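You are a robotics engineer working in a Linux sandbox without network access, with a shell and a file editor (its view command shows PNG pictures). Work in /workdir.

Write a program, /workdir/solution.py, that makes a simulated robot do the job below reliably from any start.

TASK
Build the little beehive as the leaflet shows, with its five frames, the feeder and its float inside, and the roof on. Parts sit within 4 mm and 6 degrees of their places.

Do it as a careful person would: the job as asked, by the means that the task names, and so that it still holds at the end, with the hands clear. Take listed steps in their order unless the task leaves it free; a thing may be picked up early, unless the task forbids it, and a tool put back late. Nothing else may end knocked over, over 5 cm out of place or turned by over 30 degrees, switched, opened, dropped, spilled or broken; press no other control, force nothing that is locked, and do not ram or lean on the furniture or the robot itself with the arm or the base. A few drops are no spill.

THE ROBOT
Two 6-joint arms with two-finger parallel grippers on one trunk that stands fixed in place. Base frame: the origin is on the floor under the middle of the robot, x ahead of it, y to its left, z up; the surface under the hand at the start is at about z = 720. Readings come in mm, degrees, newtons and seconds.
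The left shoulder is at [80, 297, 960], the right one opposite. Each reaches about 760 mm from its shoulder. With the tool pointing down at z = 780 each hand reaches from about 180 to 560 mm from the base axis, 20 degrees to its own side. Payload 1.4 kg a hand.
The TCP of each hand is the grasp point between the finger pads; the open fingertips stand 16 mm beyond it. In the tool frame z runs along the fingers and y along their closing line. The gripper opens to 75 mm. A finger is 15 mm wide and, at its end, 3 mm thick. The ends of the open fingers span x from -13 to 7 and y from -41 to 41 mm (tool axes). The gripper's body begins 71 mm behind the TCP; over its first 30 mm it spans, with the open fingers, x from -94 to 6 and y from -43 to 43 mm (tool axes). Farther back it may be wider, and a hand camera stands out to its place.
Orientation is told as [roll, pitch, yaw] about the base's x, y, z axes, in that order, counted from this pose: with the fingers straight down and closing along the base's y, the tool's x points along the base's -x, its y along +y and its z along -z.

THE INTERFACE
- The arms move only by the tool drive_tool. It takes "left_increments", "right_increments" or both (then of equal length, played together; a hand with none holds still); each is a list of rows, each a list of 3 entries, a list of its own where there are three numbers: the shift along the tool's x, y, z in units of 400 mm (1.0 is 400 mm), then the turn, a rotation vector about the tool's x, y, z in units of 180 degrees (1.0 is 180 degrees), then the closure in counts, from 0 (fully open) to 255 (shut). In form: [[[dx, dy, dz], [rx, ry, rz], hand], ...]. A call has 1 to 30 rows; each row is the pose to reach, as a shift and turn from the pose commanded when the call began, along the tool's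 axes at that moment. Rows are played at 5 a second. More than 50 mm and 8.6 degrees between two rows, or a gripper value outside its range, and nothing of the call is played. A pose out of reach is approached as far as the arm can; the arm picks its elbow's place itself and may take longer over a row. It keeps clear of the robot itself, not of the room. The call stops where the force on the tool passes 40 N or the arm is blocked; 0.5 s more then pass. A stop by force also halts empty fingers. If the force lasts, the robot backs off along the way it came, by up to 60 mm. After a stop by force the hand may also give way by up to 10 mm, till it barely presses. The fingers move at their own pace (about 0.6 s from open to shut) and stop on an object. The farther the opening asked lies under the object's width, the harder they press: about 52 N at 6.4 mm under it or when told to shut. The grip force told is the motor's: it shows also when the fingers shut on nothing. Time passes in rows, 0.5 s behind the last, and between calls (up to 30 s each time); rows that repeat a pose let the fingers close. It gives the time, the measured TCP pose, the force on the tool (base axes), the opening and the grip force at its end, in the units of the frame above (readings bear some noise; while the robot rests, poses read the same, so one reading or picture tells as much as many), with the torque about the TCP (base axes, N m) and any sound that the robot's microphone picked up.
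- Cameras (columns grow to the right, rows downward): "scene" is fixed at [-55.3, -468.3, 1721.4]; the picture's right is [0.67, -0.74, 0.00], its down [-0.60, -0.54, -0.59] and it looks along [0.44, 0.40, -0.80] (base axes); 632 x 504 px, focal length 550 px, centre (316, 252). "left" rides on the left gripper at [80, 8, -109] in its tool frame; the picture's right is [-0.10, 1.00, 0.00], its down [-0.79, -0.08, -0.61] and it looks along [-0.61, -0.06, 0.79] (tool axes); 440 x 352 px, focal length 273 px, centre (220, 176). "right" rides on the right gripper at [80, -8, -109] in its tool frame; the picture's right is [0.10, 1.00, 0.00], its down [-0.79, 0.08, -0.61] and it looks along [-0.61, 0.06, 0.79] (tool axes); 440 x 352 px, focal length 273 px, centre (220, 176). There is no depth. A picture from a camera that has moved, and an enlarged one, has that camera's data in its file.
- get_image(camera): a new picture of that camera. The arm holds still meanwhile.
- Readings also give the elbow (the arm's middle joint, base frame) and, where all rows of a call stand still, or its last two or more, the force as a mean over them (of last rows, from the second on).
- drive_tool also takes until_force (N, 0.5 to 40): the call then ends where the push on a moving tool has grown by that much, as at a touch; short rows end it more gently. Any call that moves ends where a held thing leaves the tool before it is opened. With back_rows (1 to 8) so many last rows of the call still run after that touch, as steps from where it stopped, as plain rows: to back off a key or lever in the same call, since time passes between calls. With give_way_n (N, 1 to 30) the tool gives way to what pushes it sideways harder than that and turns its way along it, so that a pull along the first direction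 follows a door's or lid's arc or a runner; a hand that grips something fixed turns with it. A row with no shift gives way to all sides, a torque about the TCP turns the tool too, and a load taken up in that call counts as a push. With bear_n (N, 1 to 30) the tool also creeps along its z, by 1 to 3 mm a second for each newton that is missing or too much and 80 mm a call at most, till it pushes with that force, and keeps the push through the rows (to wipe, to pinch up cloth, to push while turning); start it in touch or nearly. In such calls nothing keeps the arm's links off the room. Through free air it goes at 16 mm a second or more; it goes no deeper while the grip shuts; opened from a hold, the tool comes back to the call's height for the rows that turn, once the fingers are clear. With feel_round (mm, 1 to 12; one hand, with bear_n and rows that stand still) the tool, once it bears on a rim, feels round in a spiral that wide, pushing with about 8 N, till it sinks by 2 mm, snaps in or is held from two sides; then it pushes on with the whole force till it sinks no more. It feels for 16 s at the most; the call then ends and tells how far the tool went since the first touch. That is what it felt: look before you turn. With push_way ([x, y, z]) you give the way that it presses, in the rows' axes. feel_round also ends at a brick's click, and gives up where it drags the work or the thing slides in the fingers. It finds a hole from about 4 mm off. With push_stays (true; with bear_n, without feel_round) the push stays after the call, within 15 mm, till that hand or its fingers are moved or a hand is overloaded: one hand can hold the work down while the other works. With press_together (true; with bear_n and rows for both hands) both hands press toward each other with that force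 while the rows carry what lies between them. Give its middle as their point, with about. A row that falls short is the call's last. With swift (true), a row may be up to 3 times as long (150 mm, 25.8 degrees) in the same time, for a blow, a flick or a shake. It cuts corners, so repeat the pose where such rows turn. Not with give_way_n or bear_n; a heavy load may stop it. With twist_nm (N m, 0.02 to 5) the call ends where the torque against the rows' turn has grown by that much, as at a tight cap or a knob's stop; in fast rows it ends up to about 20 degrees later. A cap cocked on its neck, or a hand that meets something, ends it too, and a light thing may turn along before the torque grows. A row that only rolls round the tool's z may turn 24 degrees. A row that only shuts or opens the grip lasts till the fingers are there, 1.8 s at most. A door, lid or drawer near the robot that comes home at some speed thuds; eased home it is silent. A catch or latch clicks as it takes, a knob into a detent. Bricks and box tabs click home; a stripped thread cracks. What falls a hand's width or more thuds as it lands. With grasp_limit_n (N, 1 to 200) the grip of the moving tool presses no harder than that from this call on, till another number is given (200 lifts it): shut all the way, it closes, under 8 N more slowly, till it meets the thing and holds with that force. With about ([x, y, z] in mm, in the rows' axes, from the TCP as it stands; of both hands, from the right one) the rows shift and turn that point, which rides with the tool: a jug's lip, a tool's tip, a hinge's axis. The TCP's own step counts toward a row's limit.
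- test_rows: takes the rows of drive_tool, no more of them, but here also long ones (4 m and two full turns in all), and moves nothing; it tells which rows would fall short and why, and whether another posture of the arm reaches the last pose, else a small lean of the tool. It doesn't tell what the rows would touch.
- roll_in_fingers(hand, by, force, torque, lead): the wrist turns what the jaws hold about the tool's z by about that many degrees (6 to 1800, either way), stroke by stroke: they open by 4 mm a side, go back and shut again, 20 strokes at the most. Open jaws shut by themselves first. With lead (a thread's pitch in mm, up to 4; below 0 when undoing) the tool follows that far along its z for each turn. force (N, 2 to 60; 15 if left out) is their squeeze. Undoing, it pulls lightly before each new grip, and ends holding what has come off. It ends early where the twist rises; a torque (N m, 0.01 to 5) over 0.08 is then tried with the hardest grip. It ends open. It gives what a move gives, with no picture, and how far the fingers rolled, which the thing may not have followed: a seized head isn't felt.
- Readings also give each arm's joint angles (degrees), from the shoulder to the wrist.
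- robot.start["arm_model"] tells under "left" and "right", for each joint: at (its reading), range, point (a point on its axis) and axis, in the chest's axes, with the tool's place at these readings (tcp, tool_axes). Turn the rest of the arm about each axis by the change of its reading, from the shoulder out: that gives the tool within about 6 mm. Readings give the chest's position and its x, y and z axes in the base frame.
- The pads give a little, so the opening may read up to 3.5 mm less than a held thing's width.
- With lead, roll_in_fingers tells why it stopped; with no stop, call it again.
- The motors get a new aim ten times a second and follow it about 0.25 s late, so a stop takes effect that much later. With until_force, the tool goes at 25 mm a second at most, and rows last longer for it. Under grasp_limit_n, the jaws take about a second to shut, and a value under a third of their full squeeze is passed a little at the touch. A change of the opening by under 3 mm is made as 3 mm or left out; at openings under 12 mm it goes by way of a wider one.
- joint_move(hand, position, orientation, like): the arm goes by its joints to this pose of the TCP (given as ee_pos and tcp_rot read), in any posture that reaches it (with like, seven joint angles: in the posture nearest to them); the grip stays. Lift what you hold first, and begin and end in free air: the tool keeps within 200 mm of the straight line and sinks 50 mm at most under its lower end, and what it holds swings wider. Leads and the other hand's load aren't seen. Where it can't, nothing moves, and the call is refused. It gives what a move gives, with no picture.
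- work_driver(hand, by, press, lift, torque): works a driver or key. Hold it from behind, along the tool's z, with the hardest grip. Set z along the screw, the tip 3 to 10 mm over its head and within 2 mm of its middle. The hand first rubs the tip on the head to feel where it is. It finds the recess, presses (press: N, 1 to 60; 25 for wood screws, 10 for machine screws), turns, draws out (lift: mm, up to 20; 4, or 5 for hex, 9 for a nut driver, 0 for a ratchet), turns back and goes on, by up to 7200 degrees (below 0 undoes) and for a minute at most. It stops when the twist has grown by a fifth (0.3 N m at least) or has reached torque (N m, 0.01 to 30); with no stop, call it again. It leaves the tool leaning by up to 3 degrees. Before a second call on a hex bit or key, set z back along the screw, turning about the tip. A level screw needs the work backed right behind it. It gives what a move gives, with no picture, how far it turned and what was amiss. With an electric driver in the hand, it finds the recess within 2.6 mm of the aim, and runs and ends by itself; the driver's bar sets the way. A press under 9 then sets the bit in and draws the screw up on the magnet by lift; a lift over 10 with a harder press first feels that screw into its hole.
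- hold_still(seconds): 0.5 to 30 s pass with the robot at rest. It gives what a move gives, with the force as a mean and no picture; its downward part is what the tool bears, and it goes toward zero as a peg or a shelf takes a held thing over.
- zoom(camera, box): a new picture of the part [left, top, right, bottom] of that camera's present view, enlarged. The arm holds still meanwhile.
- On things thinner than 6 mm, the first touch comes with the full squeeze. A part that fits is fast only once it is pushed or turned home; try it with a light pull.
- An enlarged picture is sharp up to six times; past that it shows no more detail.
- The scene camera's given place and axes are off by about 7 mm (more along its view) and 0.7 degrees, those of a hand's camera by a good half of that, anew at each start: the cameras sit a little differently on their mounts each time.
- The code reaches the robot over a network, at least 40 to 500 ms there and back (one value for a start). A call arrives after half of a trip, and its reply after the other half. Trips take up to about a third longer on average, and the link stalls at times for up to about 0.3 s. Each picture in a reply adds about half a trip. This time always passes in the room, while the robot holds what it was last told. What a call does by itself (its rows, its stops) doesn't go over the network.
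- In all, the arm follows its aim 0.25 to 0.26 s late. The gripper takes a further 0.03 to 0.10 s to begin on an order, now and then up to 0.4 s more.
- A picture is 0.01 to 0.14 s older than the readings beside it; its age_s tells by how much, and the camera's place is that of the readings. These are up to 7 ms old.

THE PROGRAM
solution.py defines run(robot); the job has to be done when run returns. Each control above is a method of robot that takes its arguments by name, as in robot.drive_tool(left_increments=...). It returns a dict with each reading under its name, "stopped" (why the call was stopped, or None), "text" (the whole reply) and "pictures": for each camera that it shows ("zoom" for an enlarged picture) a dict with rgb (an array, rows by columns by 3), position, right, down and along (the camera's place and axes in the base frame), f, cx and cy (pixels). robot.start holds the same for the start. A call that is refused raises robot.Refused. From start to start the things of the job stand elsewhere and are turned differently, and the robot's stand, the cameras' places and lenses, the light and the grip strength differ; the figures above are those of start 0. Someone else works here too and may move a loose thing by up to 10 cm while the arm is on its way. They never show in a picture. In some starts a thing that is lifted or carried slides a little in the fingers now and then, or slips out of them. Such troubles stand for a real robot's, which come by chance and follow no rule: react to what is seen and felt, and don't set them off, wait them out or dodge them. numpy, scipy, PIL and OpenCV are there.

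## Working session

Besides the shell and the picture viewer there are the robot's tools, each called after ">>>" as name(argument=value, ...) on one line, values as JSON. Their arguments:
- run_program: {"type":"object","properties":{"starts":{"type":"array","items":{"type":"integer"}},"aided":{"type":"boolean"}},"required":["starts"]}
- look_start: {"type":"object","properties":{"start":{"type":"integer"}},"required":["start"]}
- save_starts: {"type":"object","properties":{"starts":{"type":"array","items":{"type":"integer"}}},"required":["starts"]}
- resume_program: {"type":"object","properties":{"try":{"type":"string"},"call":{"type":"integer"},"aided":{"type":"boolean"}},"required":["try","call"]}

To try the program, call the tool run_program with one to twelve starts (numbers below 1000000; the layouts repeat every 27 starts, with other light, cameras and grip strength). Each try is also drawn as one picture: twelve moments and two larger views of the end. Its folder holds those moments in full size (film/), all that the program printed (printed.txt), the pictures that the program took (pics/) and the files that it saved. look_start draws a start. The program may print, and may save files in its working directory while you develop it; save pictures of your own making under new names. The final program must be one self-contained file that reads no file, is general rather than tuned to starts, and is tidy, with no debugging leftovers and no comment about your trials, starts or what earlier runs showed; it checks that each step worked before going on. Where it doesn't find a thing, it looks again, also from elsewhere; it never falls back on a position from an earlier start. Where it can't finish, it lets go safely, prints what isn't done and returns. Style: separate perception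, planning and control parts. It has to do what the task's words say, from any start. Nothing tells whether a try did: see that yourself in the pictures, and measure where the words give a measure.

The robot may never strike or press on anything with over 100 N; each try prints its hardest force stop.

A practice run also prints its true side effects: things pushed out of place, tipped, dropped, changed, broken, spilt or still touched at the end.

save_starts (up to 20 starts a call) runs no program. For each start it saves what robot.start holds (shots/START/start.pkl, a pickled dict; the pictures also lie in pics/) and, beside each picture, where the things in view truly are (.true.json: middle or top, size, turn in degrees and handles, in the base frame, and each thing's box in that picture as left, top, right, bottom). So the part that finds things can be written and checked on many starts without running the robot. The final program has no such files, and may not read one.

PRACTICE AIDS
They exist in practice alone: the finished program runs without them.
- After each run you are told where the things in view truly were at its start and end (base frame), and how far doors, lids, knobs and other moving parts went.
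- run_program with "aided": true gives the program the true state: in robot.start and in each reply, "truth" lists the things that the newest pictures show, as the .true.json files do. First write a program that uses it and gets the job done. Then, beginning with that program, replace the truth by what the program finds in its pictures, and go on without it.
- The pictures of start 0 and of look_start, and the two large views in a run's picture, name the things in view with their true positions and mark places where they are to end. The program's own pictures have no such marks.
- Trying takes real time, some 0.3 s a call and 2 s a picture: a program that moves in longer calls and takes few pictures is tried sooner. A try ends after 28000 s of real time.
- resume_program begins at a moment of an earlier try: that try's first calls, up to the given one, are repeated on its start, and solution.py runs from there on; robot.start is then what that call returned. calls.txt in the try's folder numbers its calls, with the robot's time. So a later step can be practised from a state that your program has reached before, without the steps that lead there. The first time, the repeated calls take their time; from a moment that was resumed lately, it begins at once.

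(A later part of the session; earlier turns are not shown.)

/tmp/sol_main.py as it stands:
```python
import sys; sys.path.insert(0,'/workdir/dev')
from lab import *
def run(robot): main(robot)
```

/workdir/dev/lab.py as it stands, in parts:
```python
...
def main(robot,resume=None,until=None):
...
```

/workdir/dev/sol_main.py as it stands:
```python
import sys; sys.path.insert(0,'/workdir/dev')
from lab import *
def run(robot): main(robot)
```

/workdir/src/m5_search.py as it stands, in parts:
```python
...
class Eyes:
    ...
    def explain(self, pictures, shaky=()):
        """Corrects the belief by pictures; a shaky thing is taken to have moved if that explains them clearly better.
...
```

```bash
cd /workdir; cat > solution.py <<'EOF'
import sys; sys.path.insert(0,'/workdir/dev')
from lab import *
def run(robot): main(robot,resume=('44.148',721))
EOF
for f in runs/*/log.txt; do grep -H -E "slipped" $f | head -2 | cut -c1-120; done; grep -h -A8 "slipped" runs/044_start141/log.txt | cut -c1-140; awk '$1>=196 && $1<=212' runs/044_start141/looks.txt | cut -c1-220
```

```text
runs/024_start10/log.txt:    raise Dropped(f"the {self.load.name} has slipped out of the fingers")
runs/024_start10/log.txt:m9_hand.Dropped: the front wall has slipped out of the fingers
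runs/024_start12/log.txt:    raise Dropped(f"the {self.load.name} has slipped out of the fingers")
runs/024_start12/log.txt:m9_hand.Dropped: the feeder has slipped out of the fingers
runs/027_start10/log.txt:267 PRINT the front wall has slipped out of the fingers
runs/027_start10/log.txt:697 PRINT the float has slipped out of the fingers
runs/028_start12/log.txt:326 PRINT the runner 2 has slipped out of the fingers
runs/028_start27/log.txt:216 PRINT the back wall has slipped out of the fingers
runs/028_start27/log.txt:779 PRINT the roof has slipped out of the fingers
runs/028_start29/log.txt:639 PRINT the float has slipped out of the fingers
runs/028_start29/log.txt:705 PRINT the crown board has slipped out of the fingers
runs/028_start34/log.txt:356 PRINT the runner 2 has slipped out of the fingers
runs/028_start34/log.txt:644 PRINT the float has slipped out of the fingers
runs/028_start6/log.txt:313 PRINT the runner 1 has slipped out of the fingers
runs/031_start54/log.txt:494 PRINT the frame 4 has slipped out of the fingers
runs/031_start58/log.txt:649 PRINT the crown board has slipped out of the fingers
runs/031_start60/log.txt:596 PRINT the feeder has slipped out of the fingers
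runs/031_start60/log.txt:    raise Dropped(f"the {self.load.name} has slipped out of the fingers")
runs/034_start83/log.txt:132 PRINT the end wall 2 has slipped out of the fingers
runs/034_start83/log.txt:333 PRINT the runner 2 has slipped out of the fingers
runs/034_start93/log.txt:642 PRINT the crown board has slipped out of the fingers
runs/041_start108/log.txt:390 PRINT the runner 2 has slipped out of the fingers
runs/041_start119/log.txt:392 PRINT the runner 2 has slipped out of the fingers
runs/041_start119/log.txt:806 PRINT the roof has slipped out of the fingers
runs/044_start141/log.txt:207 PRINT the back wall has slipped out of the fingers
207 PRINT the back wall has slipped out of the fingers
211 choose back wall 0.87/688 0.87/690 0.87/687
211 NOTE refound back wall wall rack 0.9 0.1 8.1 -0.1 0.0 0.0
211 plan back wall left 2
211 watch right 0.82 best 0.65 scene 0.66
217 reach back wall 0.1 0.1 -0.2 -0.0 0.2 0.1
220 in hand 9.5 0.3 0.1 0.4 0.1 0.0 0.1
228 align 0.2 -0.6 -0.3 0.1 -0.2 0.1 0.19
231 pushed 0.6 -0.2 108.6 0.1 -0.1 -0.0
196 left camera 273 end wall 2:0.89/54 frame rack:0.91/43 frame 1:0.88/106 frame 2:0.92/44 frame 3:0.85/17 frame 5:0.80/36 feeder:0.60/53 floor:0.89/188 roof:0.65/17
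197 right camera 887 wall rack:0.89/23 back wall:0.85/86 end wall 2:0.88/128 runner rack:0.91/23 runner 1:0.90/61 runner 2:0.87/49 floor:0.83/265
198 scene camera 3246 back wall:0.91/144 front wall:0.87/7 end wall 2:0.91/84 runner rack:0.91/35 runner 1:0.88/157 runner 2:0.88/131 floor:0.89/255
199 drive right 11 [368.4, -107.5, 1089.4] [0.8, 0.4, 0.3] 75.1  []
200 drive left 3 [404.9, 280.8, 880.4] [-2.1, -0.8, 0.0] 28.4  []
201 drive left 9 [374.4, 458.8, 881.3] [-4.5, -1.7, 0.0] 28.4  []
202 left camera 273 wall rack:0.91/48 back wall:0.79/270 front wall:0.89/212 runner rack:0.84/50 runner 1:0.90/96 runner 2:0.90/75 floor:0.87/96 crown board:0.51/23
203 drive left 2 [373.3, 454.7, 866.2] [0.6, 0.9, 1.1] 28.4  []
204 drive left 5 [373.2, 455.1, 840.8] [-1.3, 0.7, 0.7] 28.4  []
205 left camera 273 wall rack:0.90/51 back wall:0.83/300 front wall:0.91/266 runner rack:0.85/50 runner 1:0.91/108 runner 2:0.90/84 floor:0.86/57
206 drive left 3 [373.6, 455.0, 840.1] [-4.4, -0.5, 0.9] 9.5  []
207 drive left 9 [373.9, 454.7, 876.0] [1.2, -0.6, -1.3] 0.0 stopped in row 9 (left hand): the held thing left the tool; the commanded pose is now the measured one []
208 drive left 2 [374.3, 454.9, 894.3] [2.8, 1.7, -0.4] 0.0  []
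209 left camera 273 wall rack:0.90/51 back wall:0.87/133 front wall:0.82/256 end wall 2:0.91/13 runner rack:0.88/55 runner 1:0.89/88 runner 2:0.90/80 floor:0.88/112 crown board:0.51/39
210 right camera 894 wall rack:0.85/68 back wall:0.87/317 front wall:0.88/98 end wall 2:0.87/93 runner rack:0.89/33 runner 1:0.91/50 runner 2:0.86/53 floor:0.83/217 crown board:0.76/61 entrance block:0.80/22
211 scene camera 2684 wall rack:0.93/163 back wall:0.87/237 front wall:0.85/241 end wall 2:0.91/57 runner rack:0.89/78 runner 1:0.89/148 runner 2:0.90/152 floor:0.89/184 crown board:0.87/30
212 drive left 3 [374.8, 455.1, 894.4] [-1.1, -0.2, -1.6] 28.1  []
```

>>> resume_program(try="044_start148", call=721, aided=true)

```text
start 148: the program ran to its end; ended at 1210 s after 52 calls; force stops 0; side effects: none; picture: runs/045_start148/film.png
truly, at the start (base frame, mm): hive floor middle [353.0, 139.0, 785.0], turned -88.0 degrees; hive end wall middle [375.0, 530.0, 785.0], turned -90.0 degrees; hive end wall middle [375.0, 493.0, 785.0], turned -90.0 degrees; hive front wall middle [375.0, 449.0, 785.0], turned 0.0 degrees; hive back wall middle [375.0, 396.0, 785.0], turned 0.0 degrees; notched runner middle [375.0, 353.0, 743.0], turned 0.0 degrees; notched runner middle [375.0, 320.0, 743.0], turned 0.0 degrees; comb frame middle [405.0, -22.0, 774.0], turned -90.0 degrees; comb frame middle [405.0, -62.0, 774.0], turned -90.0 degrees; comb frame middle [405.0, -102.0, 774.0], turned -90.0 degrees; comb frame middle [405.0, -142.0, 774.0], turned -90.0 degrees; comb frame middle [405.0, -182.0, 774.0], turned -90.0 degrees; syrup feeder middle [405.0, -222.0, 774.0], turned -90.0 degrees; feeder float middle [262.0, -97.0, 726.0], turned -138.0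 degrees; entrance block middle [205.0, 145.0, 735.0], turned 99.0 degrees; crown board middle [331.0, 718.0, 734.0], turned 96.0 degrees
truly, at the end (base frame, mm): hive floor middle [372.0, 142.0, 785.0], turned -98.0 degrees; hive end wall middle [407.0, 244.0, 792.0], turned -98.0 degrees; hive end wall middle [378.0, 35.0, 792.0], turned -98.0 degrees; hive front wall middle [322.0, 149.0, 792.0], turned 82.0 degrees; hive back wall middle [459.0, 129.0, 792.0], turned -98.0 degrees; notched runner middle [328.0, 149.0, 828.0], turned -98.0 degrees; notched runner middle [454.0, 129.0, 828.0], turned -98.0 degrees; entrance block middle [305.0, 152.0, 750.0], turned -98.0 degrees; crown board middle [392.0, 139.0, 859.0], turned 82.0 degrees; hive roof middle [392.0, 140.0, 867.0], turned -98.0 degrees
725 the roof has been moved
done
```

```bash
cd /workdir; awk '$1>=570 && $1<=600' runs/031_start60/log.txt | cut -c1-150 | head -30; awk '$1>=580 && $1<=600' runs/031_start60/looks.txt | cut -c1-200; sed -n 1,143p src/m2_shapes.py
```

```text
570 pushed -1.5 -1.5 68.1 -0.2 0.2 -0.5
571 !!  ['head pan, tilt: [5.7, 65.5]']
573 align 0.1 -0.2 -1.3 -0.1 -0.1 -0.3 0.17
574 !!  ['head pan, tilt: [5.7, 65.5]']
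576 pushed 0.2 -0.2 3.9 0.1 -0.2 -0.3
577 !!  ['head pan, tilt: [5.7, 65.5]']
579 down -0.3 -0.6 0.5 0.1 -0.1 -0.3
580 !!  ['head pan, tilt: [5.7, 65.5]']
581 !!  ['head pan, tilt: [5.7, 65.5]']
584 choose frame 5 0.78/461 0.78/465
584 placed -0.3 1.3 0.3 0.3 -0.1 0.5
584 TRUE frame 5 -1.1 -1.1 1.3 1.0 0.0
584 == feeder t=1221
584 plan feeder right 7
585 !!  ['head pan, tilt: [5.7, 65.5]']
586 !!  ['head pan, tilt: [5.7, 65.5]']
586 watch left 1.37 best 0.76 scene 1.74
587 !!  ['head pan, tilt: [5.7, 65.5]']
588 !!  ['head pan, tilt: [5.7, 65.5]']
590 !!  ['head pan, tilt: [5.7, 65.5]']
591 !!  ['head pan, tilt: [5.7, 65.5]']
592 reach feeder -0.7 1.1 -0.4 0.1 0.1 -0.1
593 !!  ['head pan, tilt: [5.7, 65.5]']
594 !!  ['head pan, tilt: [5.7, 65.5]']
595 in hand 21.2 0.3 -0.1 -0.1 -0.5 0.3 0.2
596 !! stopped in row 4 (right hand): the held thing left the tool; the commanded pose is now the measured one ['head pan, tilt: [5.7, 65.5]']
596 PRINT the feeder has slipped out of the fingers
597 !!  ['head pan, tilt: [5.7, 65.5]']
600 choose feeder 0.03/348 0.03/369 0.02/370
580 drive left 3 [293.3, 176.2, 846.8] [-2.2, 0.7, 0.6] 23.0  ['head pan, tilt: [5.7, 65.5]']
581 drive left 8 [290.7, 180.8, 885.2] [0.5, -1.3, -2.6] 23.0  ['head pan, tilt: [5.7, 65.5]']
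582 left camera 273 back wall:0.87/124 front wall:0.87/166 end wall 1:0.90/75 end wall 2:0.83/13 runner 1:0.82/94 runner 2:0.67/14 frame 1:0.91/52 frame 2:0.88/85 frame 3:0.83/87 frame 4:0.82/64 frame
583 right camera 685 wall rack:0.86/21 back wall:0.89/114 front wall:0.78/41 end wall 1:0.87/102 end wall 2:0.89/64 runner 1:0.87/56 runner 2:0.77/42 frame rack:0.90/19 frame 1:0.88/85 frame 2:0.90/70
584 scene camera 1367 back wall:0.79/203 front wall:0.50/89 end wall 1:0.81/165 runner 1:0.70/97 runner 2:0.84/36 frame rack:0.90/60 frame 1:0.81/15 frame 2:0.86/37 frame 3:0.86/27 frame 4:0.87/51 fra
585 drive left 3 [290.9, 180.5, 885.4] [-0.9, 0.2, 0.9] 74.8  ['head pan, tilt: [5.7, 65.5]']
586 drive left 6 [224.0, 310.7, 932.4] [-1.0, -1.4, -0.7] 74.8  ['head pan, tilt: [5.7, 65.5]']
587 drive right 3 [184.7, -146.5, 1126.7] [0.2, 0.1, 0.3] 34.1  ['head pan, tilt: [5.7, 65.5]']
588 drive right 18 [396.2, -174.6, 861.6] [0.3, 0.0, 2.1] 34.1  ['head pan, tilt: [5.7, 65.5]']
589 right camera 273 frame rack:0.90/44 feeder:0.87/135 roof:0.92/121
590 drive right 2 [396.0, -173.2, 845.1] [-0.1, 0.0, 2.4] 34.1  ['head pan, tilt: [5.7, 65.5]']
591 drive right 5 [395.5, -170.0, 820.2] [0.7, 0.2, 2.3] 34.1  ['head pan, tilt: [5.7, 65.5]']
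592 right camera 273 frame rack:0.92/53 feeder:0.79/135 roof:0.90/126
593 drive right 3 [395.4, -170.4, 819.2] [-2.4, 0.3, 1.9] 21.2  ['head pan, tilt: [5.7, 65.5]']
594 drive right 9 [394.8, -170.6, 855.8] [-2.7, -0.6, -2.2] 21.2  ['head pan, tilt: [5.7, 65.5]']
595 right camera 273 frame rack:0.89/47 feeder:0.80/124 roof:0.92/117
596 drive right 27 [397.7, -162.2, 994.6] [-1.0, -0.9, -0.6] 0.0 stopped in row 4 (right hand): the held thing left the tool; the commanded pose is now the measured one ['head pan, tilt: [5.7, 65.5]']
597 drive right 2 [398.0, -162.0, 1013.7] [-1.4, -1.5, -1.9] 0.0  ['head pan, tilt: [5.7, 65.5]']
598 right camera 273 
599 left camera 988 back wall:0.82/146 front wall:0.88/56 end wall 1:0.80/80 runner 1:0.86/92 frame rack:0.00/6 frame 5:0.85/118 feeder:0.16/88 floor:0.80/110 roof:0.90/107
600 scene camera 1367 frame rack:0.78/132 feeder:0.03/209 roof:0.86/129 cork:0.82/10
from m1_base import *

# ======================================================================================
# Shapes of the kit and of the robot: unions of boxes. A part's origin is the middle of its
# foot, x runs along it, z is up. The hive's front is its -y side.
# ======================================================================================

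# Colour of a top and of a side face as (red - green, blue - green, brightness), all logarithmic
# and counted from the table's colour, and the spread of the first two.
MATERIALS = {
    "table": ((0, 0, 0), (0, 0, -0.5), 0.045),
    "white": ((-0.04, 0.03, 0.33), (0, -0.02, -0.22), 0.05),
    "blue": ((-0.35, 0.34, -0.19), (-0.28, 0.30, -0.67), 0.08),
    "wood": ((0.31, -0.23, -0.35), (0.34, -0.28, -0.72), 0.06),
    "pine": ((0.15, -0.35, 0.07), (0.19, -0.39, -0.54), 0.065),
    "cork": ((0.21, -0.31, 0.0), (0.24, -0.35, -0.55), 0.065),
    "comb": ((0.33, -0.84, -1.0), (0.33, -0.84, -1.3), 0.16),
    "green": ((-0.52, -0.30, -0.26), (-0.49, -0.38, -1.04), 0.11),
    "felt": ((-0.26, -0.11, -0.41), (-0.25, -0.11, -0.56), 0.055),
    "red": ((0.74, -0.05, -0.25), (0.75, -0.09, -0.65), 0.11),
    "steel": ((-0.05, 0.08, 0.1), (0.10, -0.07, -0.7), 0.13),
    "paint": ((-0.05, 0.11, -0.6), (-0.05, 0.11, -1.1), 0.07),
    "robot": ((-0.05, 0.09, -0.8), (-0.05, 0.09, -1.1), 0.07),
}
MATERIAL = {name: k for k, name in enumerate(MATERIALS)}
COLOUR = np.array([m[:2] for m in MATERIALS.values()], np.float32)
COLOUR_SPREAD = np.array([m[2] for m in MATERIALS.values()], np.float32)
SAMPLE_STEP = 1.5


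class Shape:
    """Boxes, and samples of the edges that a camera can see on them."""

    def __init__(self, boxes, lines=None):
        corners = np.array([b[:3] for b in boxes], float)
        self.low, self.high = corners.min(2), corners.max(2)
        self.material = np.array([MATERIAL[b[3]] for b in boxes])
        self.bounds = np.array([self.low.min(0), self.high.max(0)])
        self.middle = self.bounds.mean(0)
        self.corners = np.array(list(itertools.product(*self.bounds.T)))
        runs = list(self._box_edges()) if lines is None else [self._line(*line) for line in lines]
        runs = [run for run in runs if len(run[0])]
        self.points = np.concatenate([run[0] for run in runs] + [np.zeros((0, 3))])
        self.along = np.concatenate([np.tile(run[1], (len(run[0]), 1)) for run in runs] + [np.zeros((0, 3))])
        self.edge = np.repeat(np.arange(len(runs)), [len(run[0]) for run in runs]).astype(int)

    @staticmethod
    def _line(a, b):
        a, b = np.array(a, float), np.array(b, float)
        length = np.linalg.norm(b - a)
        count = max(1, round(length / SAMPLE_STEP))
        return a + np.outer((np.arange(count) + 0.5) / count, b - a), (b - a) / length

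    def _box_edges(self):
        """The stretches of the boxes' edges where the surface of the union bends."""
        for low, high in zip(self.low, self.high):
            for axis, su, sv in itertools.product(range(3), (-1, 1), (-1, 1)):
                u, v = np.eye(3)[(axis + 1) % 3] * su, np.eye(3)[(axis + 2) % 3] * sv
                start = np.where(u + v > 0, high, low)
                points, along = self._line(start, np.where(np.arange(3) == axis, high, start))
                beside, other, across = (self.distance(points + 0.05 * d) <= 0 for d in (u - v, v - u, u + v))
                convex, concave = ~(beside | other | across), across & (beside != other)
                rounding = 0.15 * (u + v) * convex[:, None]
                yield (points - rounding)[convex | concave], along

    def distance(self, points):
        """Distance of points from the shape, below zero inside."""
        out = np.maximum(self.low - points[:, None], points[:, None] - self.high)
        return (np.linalg.norm(np.maximum(out, 0), axis=2) + np.minimum(out.max(2), 0)).min(1)


def block(half_x, half_y, z, material):
    return [((-half_x, half_x), (-half_y, half_y), z, material)]


def mirrored(boxes, axes):
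    for axis in axes:
        k = "xy".index(axis)
        boxes = boxes + [b[:k] + ((-b[k][0], -b[k][1]),) + b[k + 1:] for b in boxes]
    return boxes


def ring(radius, z, sides=24):
    rim = moved_ring(radius, z, sides)
    return list(zip(rim, np.roll(rim, 1, axis=0)))


def moved_ring(radius, z, sides):
    return turn("z", np.arange(sides) * 360 / sides)[:, :3] @ [radius, 0, z, 1]


def disc(radius, z, material):
    return [b for a in np.arange(9, 90, 12) * DEG for b in block(radius * np.cos(a), radius * np.sin(a), z, material)]


FLOOR_TOP, POST_TOP, WALL_HEIGHT = 14.7, 129.7, 115.0
END_WALL_X, LONG_WALL_Y, SLOT_Y = 106.3, 76.3, 12.05
LEDGE_TOP, SLOT_BOTTOM, NOTCH_BOTTOM, LUG_BOTTOM = 87.9, 78.2, 20.0, 85.5


def floor_boxes():
    z = (FLOOR_TOP, POST_TOP)
    post = [((101.3, 117), (71.3, 87), z, "wood"), ((95.4, 101.3), (81.7, 87), z, "wood"),
            ((111.7, 117), (65.4, 71.3), z, "wood"), ((95.4, 100.7), (65.4, 70.7), z, "wood")]
    holder = [((40.6, 47.9), (-101, -83.5), (FLOOR_TOP, 30.3), "wood"),
              ((34.3, 40.6), (-101, -95.9), (FLOOR_TOP, 30.3), "wood")]
    landing = [((-70, 70), (-125.2, -87), (0, FLOOR_TOP), "wood")]
    return block(117, 87, (0, FLOOR_TOP), "wood") + landing + mirrored(post, "xy") + mirrored(holder, "x")


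def long_wall_boxes(material):
    z = (67.9, LEDGE_TOP)
    ledge = [((-92.5, 92.5), (-9.9, -5), z, "pine"), ((-92.5, 92.5), (-18, -14.2), z, "pine"),
             ((-90.7, 90.7), (-14.2, -9.9), (z[0], SLOT_BOTTOM), "pine")]
    return block(99, 5, (0, WALL_HEIGHT), material) + ledge + mirrored([((90.7, 92.5), (-14.2, -9.9), z, "pine")], "x")


def runner_boxes():
    teeth = [((max(-90, x - 7.2), min(90, x + 7.2)), (-1.9, 1.9), (NOTCH_BOTTOM, 30), "steel") for x in range(-90, 91, 30)]
    return block(90, 1.9, (0, NOTCH_BOTTOM), "steel") + teeth


SHAPES = {
    "floor": Shape(floor_boxes()),
    "end wall": Shape(block(69, 5, (0, WALL_HEIGHT), "white")),
    "back wall": Shape(long_wall_boxes("white")),
    "front wall": Shape(long_wall_boxes("blue")),
    "entrance block": Shape(block(40, 6, (8.6, 30), "red") + mirrored([((10.2, 40), (-6, 6), (0, 8.6), "red")], "x")),
    "runner": Shape(runner_boxes()),
    "frame": Shape(block(69, 7, (LUG_BOTTOM, 93), "pine") + block(49, 1.5, (6, LUG_BOTTOM), "comb") + block(49, 7, (-0.5, 6), "pine")
                   + mirrored([((49, 55), (-10, 10), (-0.5, 84.6), "pine")], "x")),
    "feeder": Shape(block(52, 8, (0, 4), "green") + mirrored([((-54.3, 54.3), (8, 11), (0, 92.8), "green")], "y")
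                    + mirrored([((52, 54.3), (-8, 8), (0, 92.8), "green"), ((54.3, 69), (-7, 7), (LUG_BOTTOM, 92.8), "green")], "x")),
    "float": Shape(block(48, 6, (0, 12), "pine")),
    "crown board": Shape(block(116, 86, (5.2, 11.2), "pine") + mirrored([((43.2, 56.8), (-60, 60), (11.2, 28), "wood")], "x")),
    "cork": Shape(disc(17, (11, 24), "cork") + disc(12, (0, 11), "cork"), ring(16.8, 23.9) + ring(16.8, 11.3)),
    "roof": Shape(block(127, 97, (0, 48.5), "felt") + block(90, 9, (48.5, 68), "wood")),
    "wall rack": Shape([((-113, 113), (-13.7, 141.3), (0, 35.5), "wood")]),
    "runner rack": Shape([((-104, 104), (-10.5, 44), (0, 17.5), "wood")]),
    "frame rack": Shape([((-69, 69), (-220.4, 18.7), (0, 17.3), "wood")]),
}

# How far a part strays in its seat (standard deviations: mm along, and degrees about, its axes).
```

```bash
cd /workdir; cp dev/sol_main.py solution.py; mkdir -p bak/src_j; cp src/*.py bak/src_j/
```

```text
(no output)
```

>>> run_program(starts=[162,163,164,165,166,167,168,169,170,172,173,175], aided=true)

```text
start 162: the program ran to its end; ended at 1038 s after 723 calls; force stops 0; side effects: none; picture: runs/046_start162/film.png
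truly, at the start (base frame, mm): hive floor middle [484.0, 207.0, 785.0], turned 179.0 degrees; hive end wall middle [475.0, 580.0, 785.0], turned -90.0 degrees; hive end wall middle [475.0, 543.0, 785.0], turned -90.0 degrees; hive front wall middle [475.0, 500.0, 785.0], turned 0.0 degrees; hive back wall middle [475.0, 447.0, 785.0], turned 0.0 degrees; notched runner middle [475.0, 403.0, 743.0], turned 0.0 degrees; notched runner middle [475.0, 370.0, 743.0], turned 0.0 degrees; comb frame middle [505.0, 28.0, 774.0], turned -90.0 degrees; comb frame middle [505.0, -12.0, 774.0], turned -90.0 degrees; comb frame middle [505.0, -52.0, 774.0], turned -90.0 degrees; comb frame middle [505.0, -92.0, 774.0], turned -90.0 degrees; comb frame middle [505.0, -132.0, 774.0], turned -90.0 degrees; syrup feeder middle [505.0, -172.0, 774.0], turned -90.0 degrees; feeder float middle [348.0, -10.0, 726.0], turned -3.0 degrees; entrance block middle [309.0, 352.0, 735.0], turned -97.0 degrees; crown board middle [557.0, 756.0, 734.0], turned 158.0 degrees
truly, at the end (base frame, mm): hive floor middle [341.0, 173.0, 785.0], turned -151.0 degrees; hive end wall middle [257.0, 105.0, 792.0], turned -151.0 degrees; hive front wall middle [318.0, 218.0, 792.0], turned 29.0 degrees; hive back wall middle [384.0, 96.0, 792.0], turned -151.0 degrees; crown board middle [352.0, 156.0, 859.0], turned 29.0 degrees; feed hole cork middle [352.0, 155.0, 858.0], turned 53.0 degrees; hive roof middle [352.0, 156.0, 867.0], turned -151.0 degrees
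done

start 163: the program ran to its end; ended at 1142 s after 762 calls; force stops 0; side effects: none; picture: runs/046_start163/film.png
truly, at the start (base frame, mm): hive floor middle [475.0, 43.0, 785.0], turned -81.0 degrees; hive end wall middle [525.0, 430.0, 785.0], turned -90.0 degrees; hive end wall middle [525.0, 393.0, 785.0], turned -90.0 degrees; hive front wall middle [525.0, 349.0, 785.0], turned 0.0 degrees; hive back wall middle [525.0, 296.0, 785.0], turned 0.0 degrees; notched runner middle [525.0, 253.0, 743.0], turned 0.0 degrees; notched runner middle [525.0, 220.0, 743.0], turned 0.0 degrees; comb frame middle [555.0, -122.0, 774.0], turned -90.0 degrees; comb frame middle [555.0, -162.0, 774.0], turned -90.0 degrees; comb frame middle [555.0, -202.0, 774.0], turned -90.0 degrees; comb frame middle [555.0, -242.0, 774.0], turned -90.0 degrees; comb frame middle [555.0, -282.0, 774.0], turned -90.0 degrees; syrup feeder middle [555.0, -322.0, 774.0], turned -90.0 degrees; feeder float middle [355.0, -189.0, 726.0], turned -141.0 degrees; entrance block middle [338.0, 241.0, 735.0], turned 118.0 degrees; crown board middle [493.0, 624.0, 734.0], turned -132.0 degrees
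truly, at the end (base frame, mm): hive floor middle [388.0, 34.0, 785.0], turned -170.0 degrees; hive end wall middle [287.0, -5.0, 792.0], turned -170.0 degrees; hive front wall middle [380.0, 84.0, 792.0], turned 10.0 degrees; comb frame middle [407.0, 19.0, 794.0], turned 10.0 degrees; comb frame middle [377.0, 13.0, 794.0], turned 10.0 degrees; entrance block middle [376.0, 101.0, 750.0], turned -170.0 degrees; crown board middle [391.0, 16.0, 859.0], turned -170.0 degrees; feed hole cork middle [392.0, 17.0, 858.0], turned -118.0 degrees; hive roof middle [392.0, 17.0, 867.0], turned 10.0 degrees
done

start 164: the program ran to its end; ended at 1186 s after 883 calls; force stops 0; side effects: none; picture: runs/046_start164/film.png
truly, at the start (base frame, mm): hive floor middle [441.0, 185.0, 785.0], turned 97.0 degrees; hive end wall middle [475.0, 580.0, 785.0], turned -90.0 degrees; hive end wall middle [475.0, 543.0, 785.0], turned -90.0 degrees; hive front wall middle [475.0, 500.0, 785.0], turned 0.0 degrees; hive back wall middle [475.0, 447.0, 785.0], turned 0.0 degrees; notched runner middle [475.0, 403.0, 743.0], turned 0.0 degrees; notched runner middle [475.0, 370.0, 743.0], turned 0.0 degrees; comb frame middle [505.0, 28.0, 774.0], turned -90.0 degrees; comb frame middle [505.0, -12.0, 774.0], turned -90.0 degrees; comb frame middle [505.0, -52.0, 774.0], turned -90.0 degrees; comb frame middle [505.0, -92.0, 774.0], turned -90.0 degrees; comb frame middle [505.0, -132.0, 774.0], turned -90.0 degrees; syrup feeder middle [505.0, -172.0, 774.0], turned -90.0 degrees; feeder float middle [291.0, -266.0, 726.0], turned 158.0 degrees; entrance block middle [291.0, 600.0, 735.0], turned 76.0 degrees; crown board middle [513.0, 765.0, 734.0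], turned 152.0 degrees
truly, at the end (base frame, mm): hive floor middle [354.0, 197.0, 785.0], turned -152.0 degrees; hive end wall middle [269.0, 132.0, 792.0], turned -152.0 degrees; hive back wall middle [397.0, 120.0, 792.0], turned -152.0 degrees; crown board middle [364.0, 180.0, 859.0], turned 28.0 degrees; feed hole cork middle [364.0, 181.0, 858.0], turned -140.0 degrees; hive roof middle [365.0, 181.0, 867.0], turned 29.0 degrees
327 no way to bring the entrance block to its place
done

start 165: the program ran to its end; ended at 1472 s after 842 calls; force stops 0; side effects: none; picture: runs/046_start165/film.png
truly, at the start (base frame, mm): hive floor middle [409.0, 161.0, 785.0], turned 170.0 degrees; hive end wall middle [425.0, 530.0, 785.0], turned -90.0 degrees; hive end wall middle [425.0, 493.0, 785.0], turned -90.0 degrees; hive front wall middle [425.0, 450.0, 785.0], turned 0.0 degrees; hive back wall middle [425.0, 397.0, 785.0], turned 0.0 degrees; notched runner middle [425.0, 353.0, 743.0], turned 0.0 degrees; notched runner middle [425.0, 320.0, 743.0], turned 0.0 degrees; comb frame middle [455.0, -22.0, 774.0], turned -90.0 degrees; comb frame middle [455.0, -62.0, 774.0], turned -90.0 degrees; comb frame middle [455.0, -102.0, 774.0], turned -90.0 degrees; comb frame middle [455.0, -142.0, 774.0], turned -90.0 degrees; comb frame middle [455.0, -182.0, 774.0], turned -90.0 degrees; syrup feeder middle [455.0, -222.0, 774.0], turned -90.0 degrees; feeder float middle [278.0, -261.0, 726.0], turned 108.0 degrees; entrance block middle [230.0, 275.0, 735.0], turned 112.0 degrees; crown board middle [573.0, 744.0, 734.0], turned -155.0 degrees
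truly, at the end (base frame, mm): hive floor middle [335.0, 118.0, 785.0], turned -151.0 degrees; hive end wall middle [252.0, 49.0, 792.0], turned -151.0 degrees; hive back wall middle [378.0, 40.0, 792.0], turned -151.0 degrees; crown board middle [344.0, 102.0, 859.0], turned -151.0 degrees; feed hole cork middle [344.0, 102.0, 858.0], turned 32.0 degrees; hive roof middle [345.0, 102.0, 867.0], turned 29.0 degrees
done

start 166: the program ran to its end; ended at 1230 s after 762 calls; force stops 0; side effects: none; picture: runs/046_start166/film.png
truly, at the start (base frame, mm): hive floor middle [420.0, 146.0, 785.0], turned -95.0 degrees; hive end wall middle [425.0, 530.0, 785.0], turned -90.0 degrees; hive end wall middle [425.0, 493.0, 785.0], turned -90.0 degrees; hive front wall middle [425.0, 450.0, 785.0], turned 0.0 degrees; hive back wall middle [425.0, 397.0, 785.0], turned 0.0 degrees; notched runner middle [425.0, 353.0, 743.0], turned 0.0 degrees; notched runner middle [425.0, 320.0, 743.0], turned 0.0 degrees; comb frame middle [455.0, -22.0, 774.0], turned -90.0 degrees; comb frame middle [455.0, -62.0, 774.0], turned -90.0 degrees; comb frame middle [455.0, -102.0, 774.0], turned -90.0 degrees; comb frame middle [455.0, -142.0, 774.0], turned -90.0 degrees; comb frame middle [455.0, -182.0, 774.0], turned -90.0 degrees; syrup feeder middle [455.0, -222.0, 774.0], turned -90.0 degrees; feeder float middle [279.0, -66.0, 726.0], turned 123.0 degrees; entrance block middle [241.0, 377.0, 735.0], turned -153.0 degrees; crown board middle [478.0, 719.0, 734.0], turned 161.0 degrees
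truly, at the end (base frame, mm): hive floor middle [379.0, 137.0, 785.0], turned -94.0 degrees; hive end wall middle [391.0, 30.0, 792.0], turned -94.0 degrees; entrance block middle [311.0, 142.0, 750.0], turned 86.0 degrees; crown board middle [399.0, 136.0, 859.0], turned 86.0 degrees; feed hole cork middle [399.0, 136.0, 858.0], turned -169.0 degrees; hive roof middle [398.0, 137.0, 867.0], turned -94.0 degrees
done

start 167: the program ran to its end; ended at 2490 s after 1751 calls; force stops 3, the hardest at 51 N; side effects: hv base is still touched; hv roof is still touched; picture: runs/046_start167/film.png
truly, at the start (base frame, mm): hive floor middle [293.0, 14.0, 785.0], turned -86.0 degrees; hive end wall middle [375.0, 380.0, 785.0], turned -90.0 degrees; hive end wall middle [375.0, 343.0, 785.0], turned -90.0 degrees; hive front wall middle [375.0, 299.0, 785.0], turned 0.0 degrees; hive back wall middle [375.0, 246.0, 785.0], turned 0.0 degrees; notched runner middle [375.0, 203.0, 743.0], turned 0.0 degrees; notched runner middle [375.0, 170.0, 743.0], turned 0.0 degrees; comb frame middle [405.0, -172.0, 774.0], turned -90.0 degrees; comb frame middle [405.0, -212.0, 774.0], turned -90.0 degrees; comb frame middle [405.0, -252.0, 774.0], turned -90.0 degrees; comb frame middle [405.0, -292.0, 774.0], turned -90.0 degrees; comb frame middle [405.0, -332.0, 774.0], turned -90.0 degrees; syrup feeder middle [405.0, -372.0, 774.0], turned -90.0 degrees; entrance block middle [193.0, 360.0, 735.0], turned -31.0 degrees; crown board middle [442.0, 559.0, 734.0], turned -117.0 degrees; feed hole cork middle [489.0, -77.0, 732.0], turned -171.0 degrees
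truly, at the end (base frame, mm): hive floor middle [277.0, -28.0, 785.0], turned 180.0 degrees; hive front wall middle [276.0, 23.0, 792.0], turned 0.0 degrees; entrance block middle [277.0, 41.0, 750.0], turned 0.0 degrees; crown board middle [276.0, -47.0, 859.0], turned 180.0 degrees; hive roof middle [275.0, -51.0, 918.0], turned -180.0 degrees; leaflet middle [675.0, -74.0, 853.0], turned -89.0 degrees
80 the cork has slipped out of the fingers
112 the fingers didn't shut on the cork
123 the fingers didn't shut on the cork
857 the roof won't go home
914 the roof won't go in
968 the roof won't go in
1040 the roof won't go in
1088 the roof won't go in
1133 the roof won't go in
1191 the roof won't go in
1235 the roof won't go in
1282 the roof won't go in
1348 the roof won't go in
1393 the roof won't go in
1447 the roof won't go in
1512 the roof won't go in
1554 the roof won't go in
1586 the other arm is in the right hand's way
1652 the roof won't go in
1697 the roof won't go in
1742 the roof won't go in
1744 the other arm is in the left hand's way
1746 the other arm is in the left hand's way
1748 the other arm is in the left hand's way
1748 FAILED roof Trouble("the roof isn't in its place")

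start 168: the program ran to its end; ended at 936 s after 700 calls; force stops 0; side effects: none; picture: runs/046_start168/film.png
truly, at the start (base frame, mm): hive floor middle [373.0, 181.0, 785.0], turned -91.0 degrees; hive end wall middle [375.0, 580.0, 785.0], turned -90.0 degrees; hive end wall middle [375.0, 543.0, 785.0], turned -90.0 degrees; hive front wall middle [375.0, 500.0, 785.0], turned 0.0 degrees; hive back wall middle [375.0, 447.0, 785.0], turned 0.0 degrees; notched runner middle [375.0, 403.0, 743.0], turned 0.0 degrees; notched runner middle [375.0, 370.0, 743.0], turned 0.0 degrees; comb frame middle [405.0, 28.0, 774.0], turned -90.0 degrees; comb frame middle [405.0, -12.0, 774.0], turned -90.0 degrees; comb frame middle [405.0, -52.0, 774.0], turned -90.0 degrees; comb frame middle [405.0, -92.0, 774.0], turned -90.0 degrees; comb frame middle [405.0, -132.0, 774.0], turned -90.0 degrees; syrup feeder middle [405.0, -172.0, 774.0], turned -90.0 degrees; crown board middle [370.0, 747.0, 734.0], turned 31.0 degrees; hive roof middle [413.0, -360.0, 754.0], turned 36.0 degrees; leaflet middle [665.0, 208.0, 853.0], turned -81.0 degrees
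truly, at the end (base frame, mm): hive floor middle [320.0, 217.0, 785.0], turned -141.0 degrees; hive end wall middle [415.0, 268.0, 792.0], turned -141.0 degrees; hive end wall middle [249.0, 135.0, 792.0], turned -141.0 degrees; hive front wall middle [288.0, 256.0, 792.0], turned 39.0 degrees; hive back wall middle [376.0, 149.0, 792.0], turned -141.0 degrees; notched runner middle [291.0, 252.0, 828.0], turned 39.0 degrees; notched runner middle [372.0, 154.0, 828.0], turned 39.0 degrees; comb frame middle [391.0, 249.0, 794.0], turned -140.0 degrees; comb frame middle [366.0, 231.0, 794.0], turned -140.0 degrees; comb frame middle [345.0, 212.0, 794.0], turned -140.0 degrees; comb frame middle [321.0, 193.0, 794.0], turned -140.0 degrees; comb frame middle [297.0, 174.0, 794.0], turned -140.0 degrees; syrup feeder middle [273.0, 156.0, 794.0], turned 40.0 degrees; feeder float middle [274.0, 156.0, 758.0], turned 40.0 degrees; entrance block middle [277.0, 270.0, 750.0], turned -141.0 degrees; crown board middle [370.0, 747.0, 734.0], turned 31.0 degrees
641 the fingers didn't shut on the float
648 the fingers didn't shut on the float
655 the fingers didn't shut on the float
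665 the fingers didn't shut on the float
677 the fingers didn't shut on the float
687 the fingers didn't shut on the float
697 the fingers didn't shut on the float
697 FAILED float Trouble("the float isn't in its place")

start 169: the program ran to its end; ended at 982 s after 744 calls; force stops 0; side effects: none; picture: runs/046_start169/film.png
truly, at the start (base frame, mm): hive floor middle [465.0, -10.0, 785.0], turned 178.0 degrees; hive end wall middle [475.0, 380.0, 785.0], turned -90.0 degrees; hive end wall middle [475.0, 343.0, 785.0], turned -90.0 degrees; hive front wall middle [475.0, 299.0, 785.0], turned 0.0 degrees; hive back wall middle [475.0, 246.0, 785.0], turned 0.0 degrees; notched runner middle [475.0, 203.0, 743.0], turned 0.0 degrees; notched runner middle [475.0, 170.0, 743.0], turned 0.0 degrees; comb frame middle [505.0, -172.0, 774.0], turned -90.0 degrees; comb frame middle [505.0, -212.0, 774.0], turned -90.0 degrees; comb frame middle [505.0, -252.0, 774.0], turned -90.0 degrees; comb frame middle [505.0, -292.0, 774.0], turned -90.0 degrees; comb frame middle [505.0, -332.0, 774.0], turned -90.0 degrees; syrup feeder middle [505.0, -372.0, 774.0], turned -90.0 degrees; feeder float middle [285.0, 4.0, 726.0], turned -7.0 degrees; entrance block middle [296.0, 374.0, 735.0], turned 107.0 degrees; crown board middle [500.0, 566.0, 734.0], turned -52.0 degrees
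truly, at the end (base frame, mm): hive floor middle [341.0, 21.0, 785.0], turned -171.0 degrees; hive end wall middle [239.0, -14.0, 792.0], turned -171.0 degrees; hive back wall middle [356.0, -66.0, 792.0], turned -171.0 degrees; comb frame middle [330.0, 1.0, 794.0], turned 9.0 degrees; crown board middle [344.0, 3.0, 859.0], turned -171.0 degrees; hive roof middle [344.0, 4.0, 867.0], turned -171.0 degrees
77 the floor has been moved
done

start 170: the program ran to its end; ended at 1201 s after 823 calls; force stops 0; side effects: bee smoker was pushed out of place; picture: runs/046_start170/film.png
truly, at the start (base frame, mm): hive floor middle [400.0, 49.0, 785.0], turned -100.0 degrees; hive end wall middle [375.0, 430.0, 785.0], turned -90.0 degrees; hive end wall middle [375.0, 393.0, 785.0], turned -90.0 degrees; hive front wall middle [375.0, 349.0, 785.0], turned 0.0 degrees; hive back wall middle [375.0, 296.0, 785.0], turned 0.0 degrees; notched runner middle [375.0, 253.0, 743.0], turned 0.0 degrees; notched runner middle [375.0, 220.0, 743.0], turned 0.0 degrees; comb frame middle [405.0, -122.0, 774.0], turned -90.0 degrees; comb frame middle [405.0, -162.0, 774.0], turned -90.0 degrees; comb frame middle [405.0, -202.0, 774.0], turned -90.0 degrees; comb frame middle [405.0, -242.0, 774.0], turned -90.0 degrees; comb frame middle [405.0, -282.0, 774.0], turned -90.0 degrees; syrup feeder middle [405.0, -322.0, 774.0], turned -90.0 degrees; feeder float middle [215.0, -296.0, 726.0], turned -119.0 degrees; crown board middle [373.0, 632.0, 734.0], turned 35.0 degrees; hive roof middle [261.0, -518.0, 754.0], turned 100.0 degrees
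truly, at the end (base frame, mm): hive floor middle [397.0, 51.0, 785.0], turned -97.0 degrees; hive end wall middle [429.0, 154.0, 792.0], turned -96.0 degrees; hive front wall middle [347.0, 57.0, 792.0], turned 83.0 degrees; entrance block middle [329.0, 59.0, 750.0], turned 83.0 degrees; crown board middle [416.0, 47.0, 859.0], turned -96.0 degrees; feed hole cork middle [416.0, 48.0, 858.0], turned 113.0 degrees; hive roof middle [416.0, 49.0, 867.0], turned -97.0 degrees
695 the right hand can't get at the cork
723 the cork has been moved
done

start 172: the program ran to its end; ended at 1112 s after 750 calls; force stops 0; side effects: none; picture: runs/046_start172/film.png
truly, at the start (base frame, mm): hive floor middle [520.0, 43.0, 785.0], turned -83.0 degrees; hive end wall middle [525.0, 430.0, 785.0], turned -90.0 degrees; hive end wall middle [525.0, 393.0, 785.0], turned -90.0 degrees; hive front wall middle [525.0, 349.0, 785.0], turned 0.0 degrees; hive back wall middle [525.0, 296.0, 785.0], turned 0.0 degrees; notched runner middle [525.0, 253.0, 743.0], turned 0.0 degrees; notched runner middle [525.0, 220.0, 743.0], turned 0.0 degrees; comb frame middle [555.0, -122.0, 774.0], turned -90.0 degrees; comb frame middle [555.0, -162.0, 774.0], turned -90.0 degrees; comb frame middle [555.0, -202.0, 774.0], turned -90.0 degrees; comb frame middle [555.0, -242.0, 774.0], turned -90.0 degrees; comb frame middle [555.0, -282.0, 774.0], turned -90.0 degrees; syrup feeder middle [555.0, -322.0, 774.0], turned -90.0 degrees; feeder float middle [335.0, -220.0, 726.0], turned -25.0 degrees; entrance block middle [321.0, 324.0, 735.0], turned 87.0 degrees; crown board middle [456.0, 598.0, 734.0], turned 8.0 degrees
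truly, at the end (base frame, mm): hive floor middle [402.0, 29.0, 785.0], turned -173.0 degrees; hive end wall middle [510.0, 24.0, 792.0], turned -173.0 degrees; hive end wall middle [300.0, -5.0, 792.0], turned -173.0 degrees; hive front wall middle [395.0, 79.0, 792.0], turned 7.0 degrees; hive back wall middle [414.0, -58.0, 792.0], turned -173.0 degrees; notched runner middle [396.0, 74.0, 828.0], turned 7.0 degrees; notched runner middle [413.0, -53.0, 828.0], turned 7.0 degrees; comb frame middle [479.0, 20.0, 794.0], turned 8.0 degrees; comb frame middle [450.0, 17.0, 794.0], turned 7.0 degrees; comb frame middle [419.0, 13.0, 794.0], turned 7.0 degrees; comb frame middle [390.0, 9.0, 794.0], turned 7.0 degrees; comb frame middle [360.0, 5.0, 794.0], turned 8.0 degrees; syrup feeder middle [331.0, 3.0, 794.0], turned 7.0 degrees; feeder float middle [332.0, 1.0, 758.0], turned 7.0 degrees; crown board middle [456.0, 598.0, 734.0], turned 8.0 degrees; feed hole cork middle [315.0, 173.0, 732.0], turned -103.0 degrees
684 the fingers didn't shut on the float
695 the fingers didn't shut on the float
706 the fingers didn't shut on the float
717 the fingers didn't shut on the float
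727 the fingers didn't shut on the float
738 the fingers didn't shut on the float
746 the fingers didn't shut on the float
747 FAILED float Trouble("the float isn't in its place")

start 173: the program ran to its end; ended at 1199 s after 724 calls; force stops 0; side effects: none; picture: runs/046_start173/film.png
truly, at the start (base frame, mm): hive floor middle [451.0, 100.0, 785.0], turned -95.0 degrees; hive end wall middle [475.0, 480.0, 785.0], turned -90.0 degrees; hive end wall middle [475.0, 443.0, 785.0], turned -90.0 degrees; hive front wall middle [475.0, 399.0, 785.0], turned 0.0 degrees; hive back wall middle [475.0, 346.0, 785.0], turned 0.0 degrees; notched runner middle [475.0, 303.0, 743.0], turned 0.0 degrees; notched runner middle [475.0, 270.0, 743.0], turned 0.0 degrees; comb frame middle [505.0, -72.0, 774.0], turned -90.0 degrees; comb frame middle [505.0, -112.0, 774.0], turned -90.0 degrees; comb frame middle [505.0, -152.0, 774.0], turned -90.0 degrees; comb frame middle [505.0, -192.0, 774.0], turned -90.0 degrees; comb frame middle [505.0, -232.0, 774.0], turned -90.0 degrees; syrup feeder middle [505.0, -272.0, 774.0], turned -90.0 degrees; feeder float middle [378.0, -124.0, 726.0], turned -169.0 degrees; entrance block middle [276.0, 157.0, 735.0], turned 50.0 degrees; crown board middle [458.0, 654.0, 734.0], turned 38.0 degrees
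truly, at the end (base frame, mm): hive floor middle [407.0, 91.0, 785.0], turned -95.0 degrees; hive end wall middle [437.0, 194.0, 792.0], turned -95.0 degrees; hive front wall middle [357.0, 95.0, 792.0], turned 85.0 degrees; entrance block middle [339.0, 97.0, 750.0], turned 85.0 degrees; crown board middle [427.0, 89.0, 859.0], turned -95.0 degrees; feed hole cork middle [427.0, 89.0, 858.0], turned 157.0 degrees; hive roof middle [427.0, 90.0, 867.0], turned -95.0 degrees
418 the frame 3 has slipped out of the fingers
641 the cork has been moved
done

start 175: the program ran to its end; ended at 980 s after 790 calls; force stops 0; side effects: none; picture: runs/046_start175/film.png
truly, at the start (base frame, mm): hive floor middle [353.0, 139.0, 785.0], turned -88.0 degrees; hive end wall middle [375.0, 530.0, 785.0], turned -90.0 degrees; hive end wall middle [375.0, 493.0, 785.0], turned -90.0 degrees; hive front wall middle [375.0, 450.0, 785.0], turned 0.0 degrees; hive back wall middle [375.0, 397.0, 785.0], turned 0.0 degrees; notched runner middle [375.0, 353.0, 743.0], turned 0.0 degrees; notched runner middle [375.0, 320.0, 743.0], turned 0.0 degrees; comb frame middle [405.0, -22.0, 774.0], turned -90.0 degrees; comb frame middle [405.0, -62.0, 774.0], turned -90.0 degrees; comb frame middle [405.0, -102.0, 774.0], turned -90.0 degrees; comb frame middle [405.0, -142.0, 774.0], turned -90.0 degrees; comb frame middle [405.0, -182.0, 774.0], turned -90.0 degrees; syrup feeder middle [405.0, -222.0, 774.0], turned -90.0 degrees; feeder float middle [262.0, -96.0, 726.0], turned -138.0 degrees; entrance block middle [205.0, 145.0, 735.0], turned 99.0 degrees; crown board middle [331.0, 718.0, 734.0], turned 96.0 degrees
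truly, at the end (base frame, mm): hive floor middle [371.0, 141.0, 785.0], turned -97.0 degrees; hive end wall middle [403.0, 244.0, 792.0], turned -97.0 degrees; hive front wall middle [321.0, 147.0, 792.0], turned 83.0 degrees; entrance block middle [303.0, 149.0, 750.0], turned -97.0 degrees; crown board middle [390.0, 139.0, 859.0], turned 83.0 degrees; feed hole cork middle [389.0, 139.0, 858.0], turned -16.0 degrees; hive roof middle [391.0, 140.0, 867.0], turned -97.0 degrees
319 the runner 1 has slipped out of the fingers
362 the runner 2 has slipped out of the fingers
done
```

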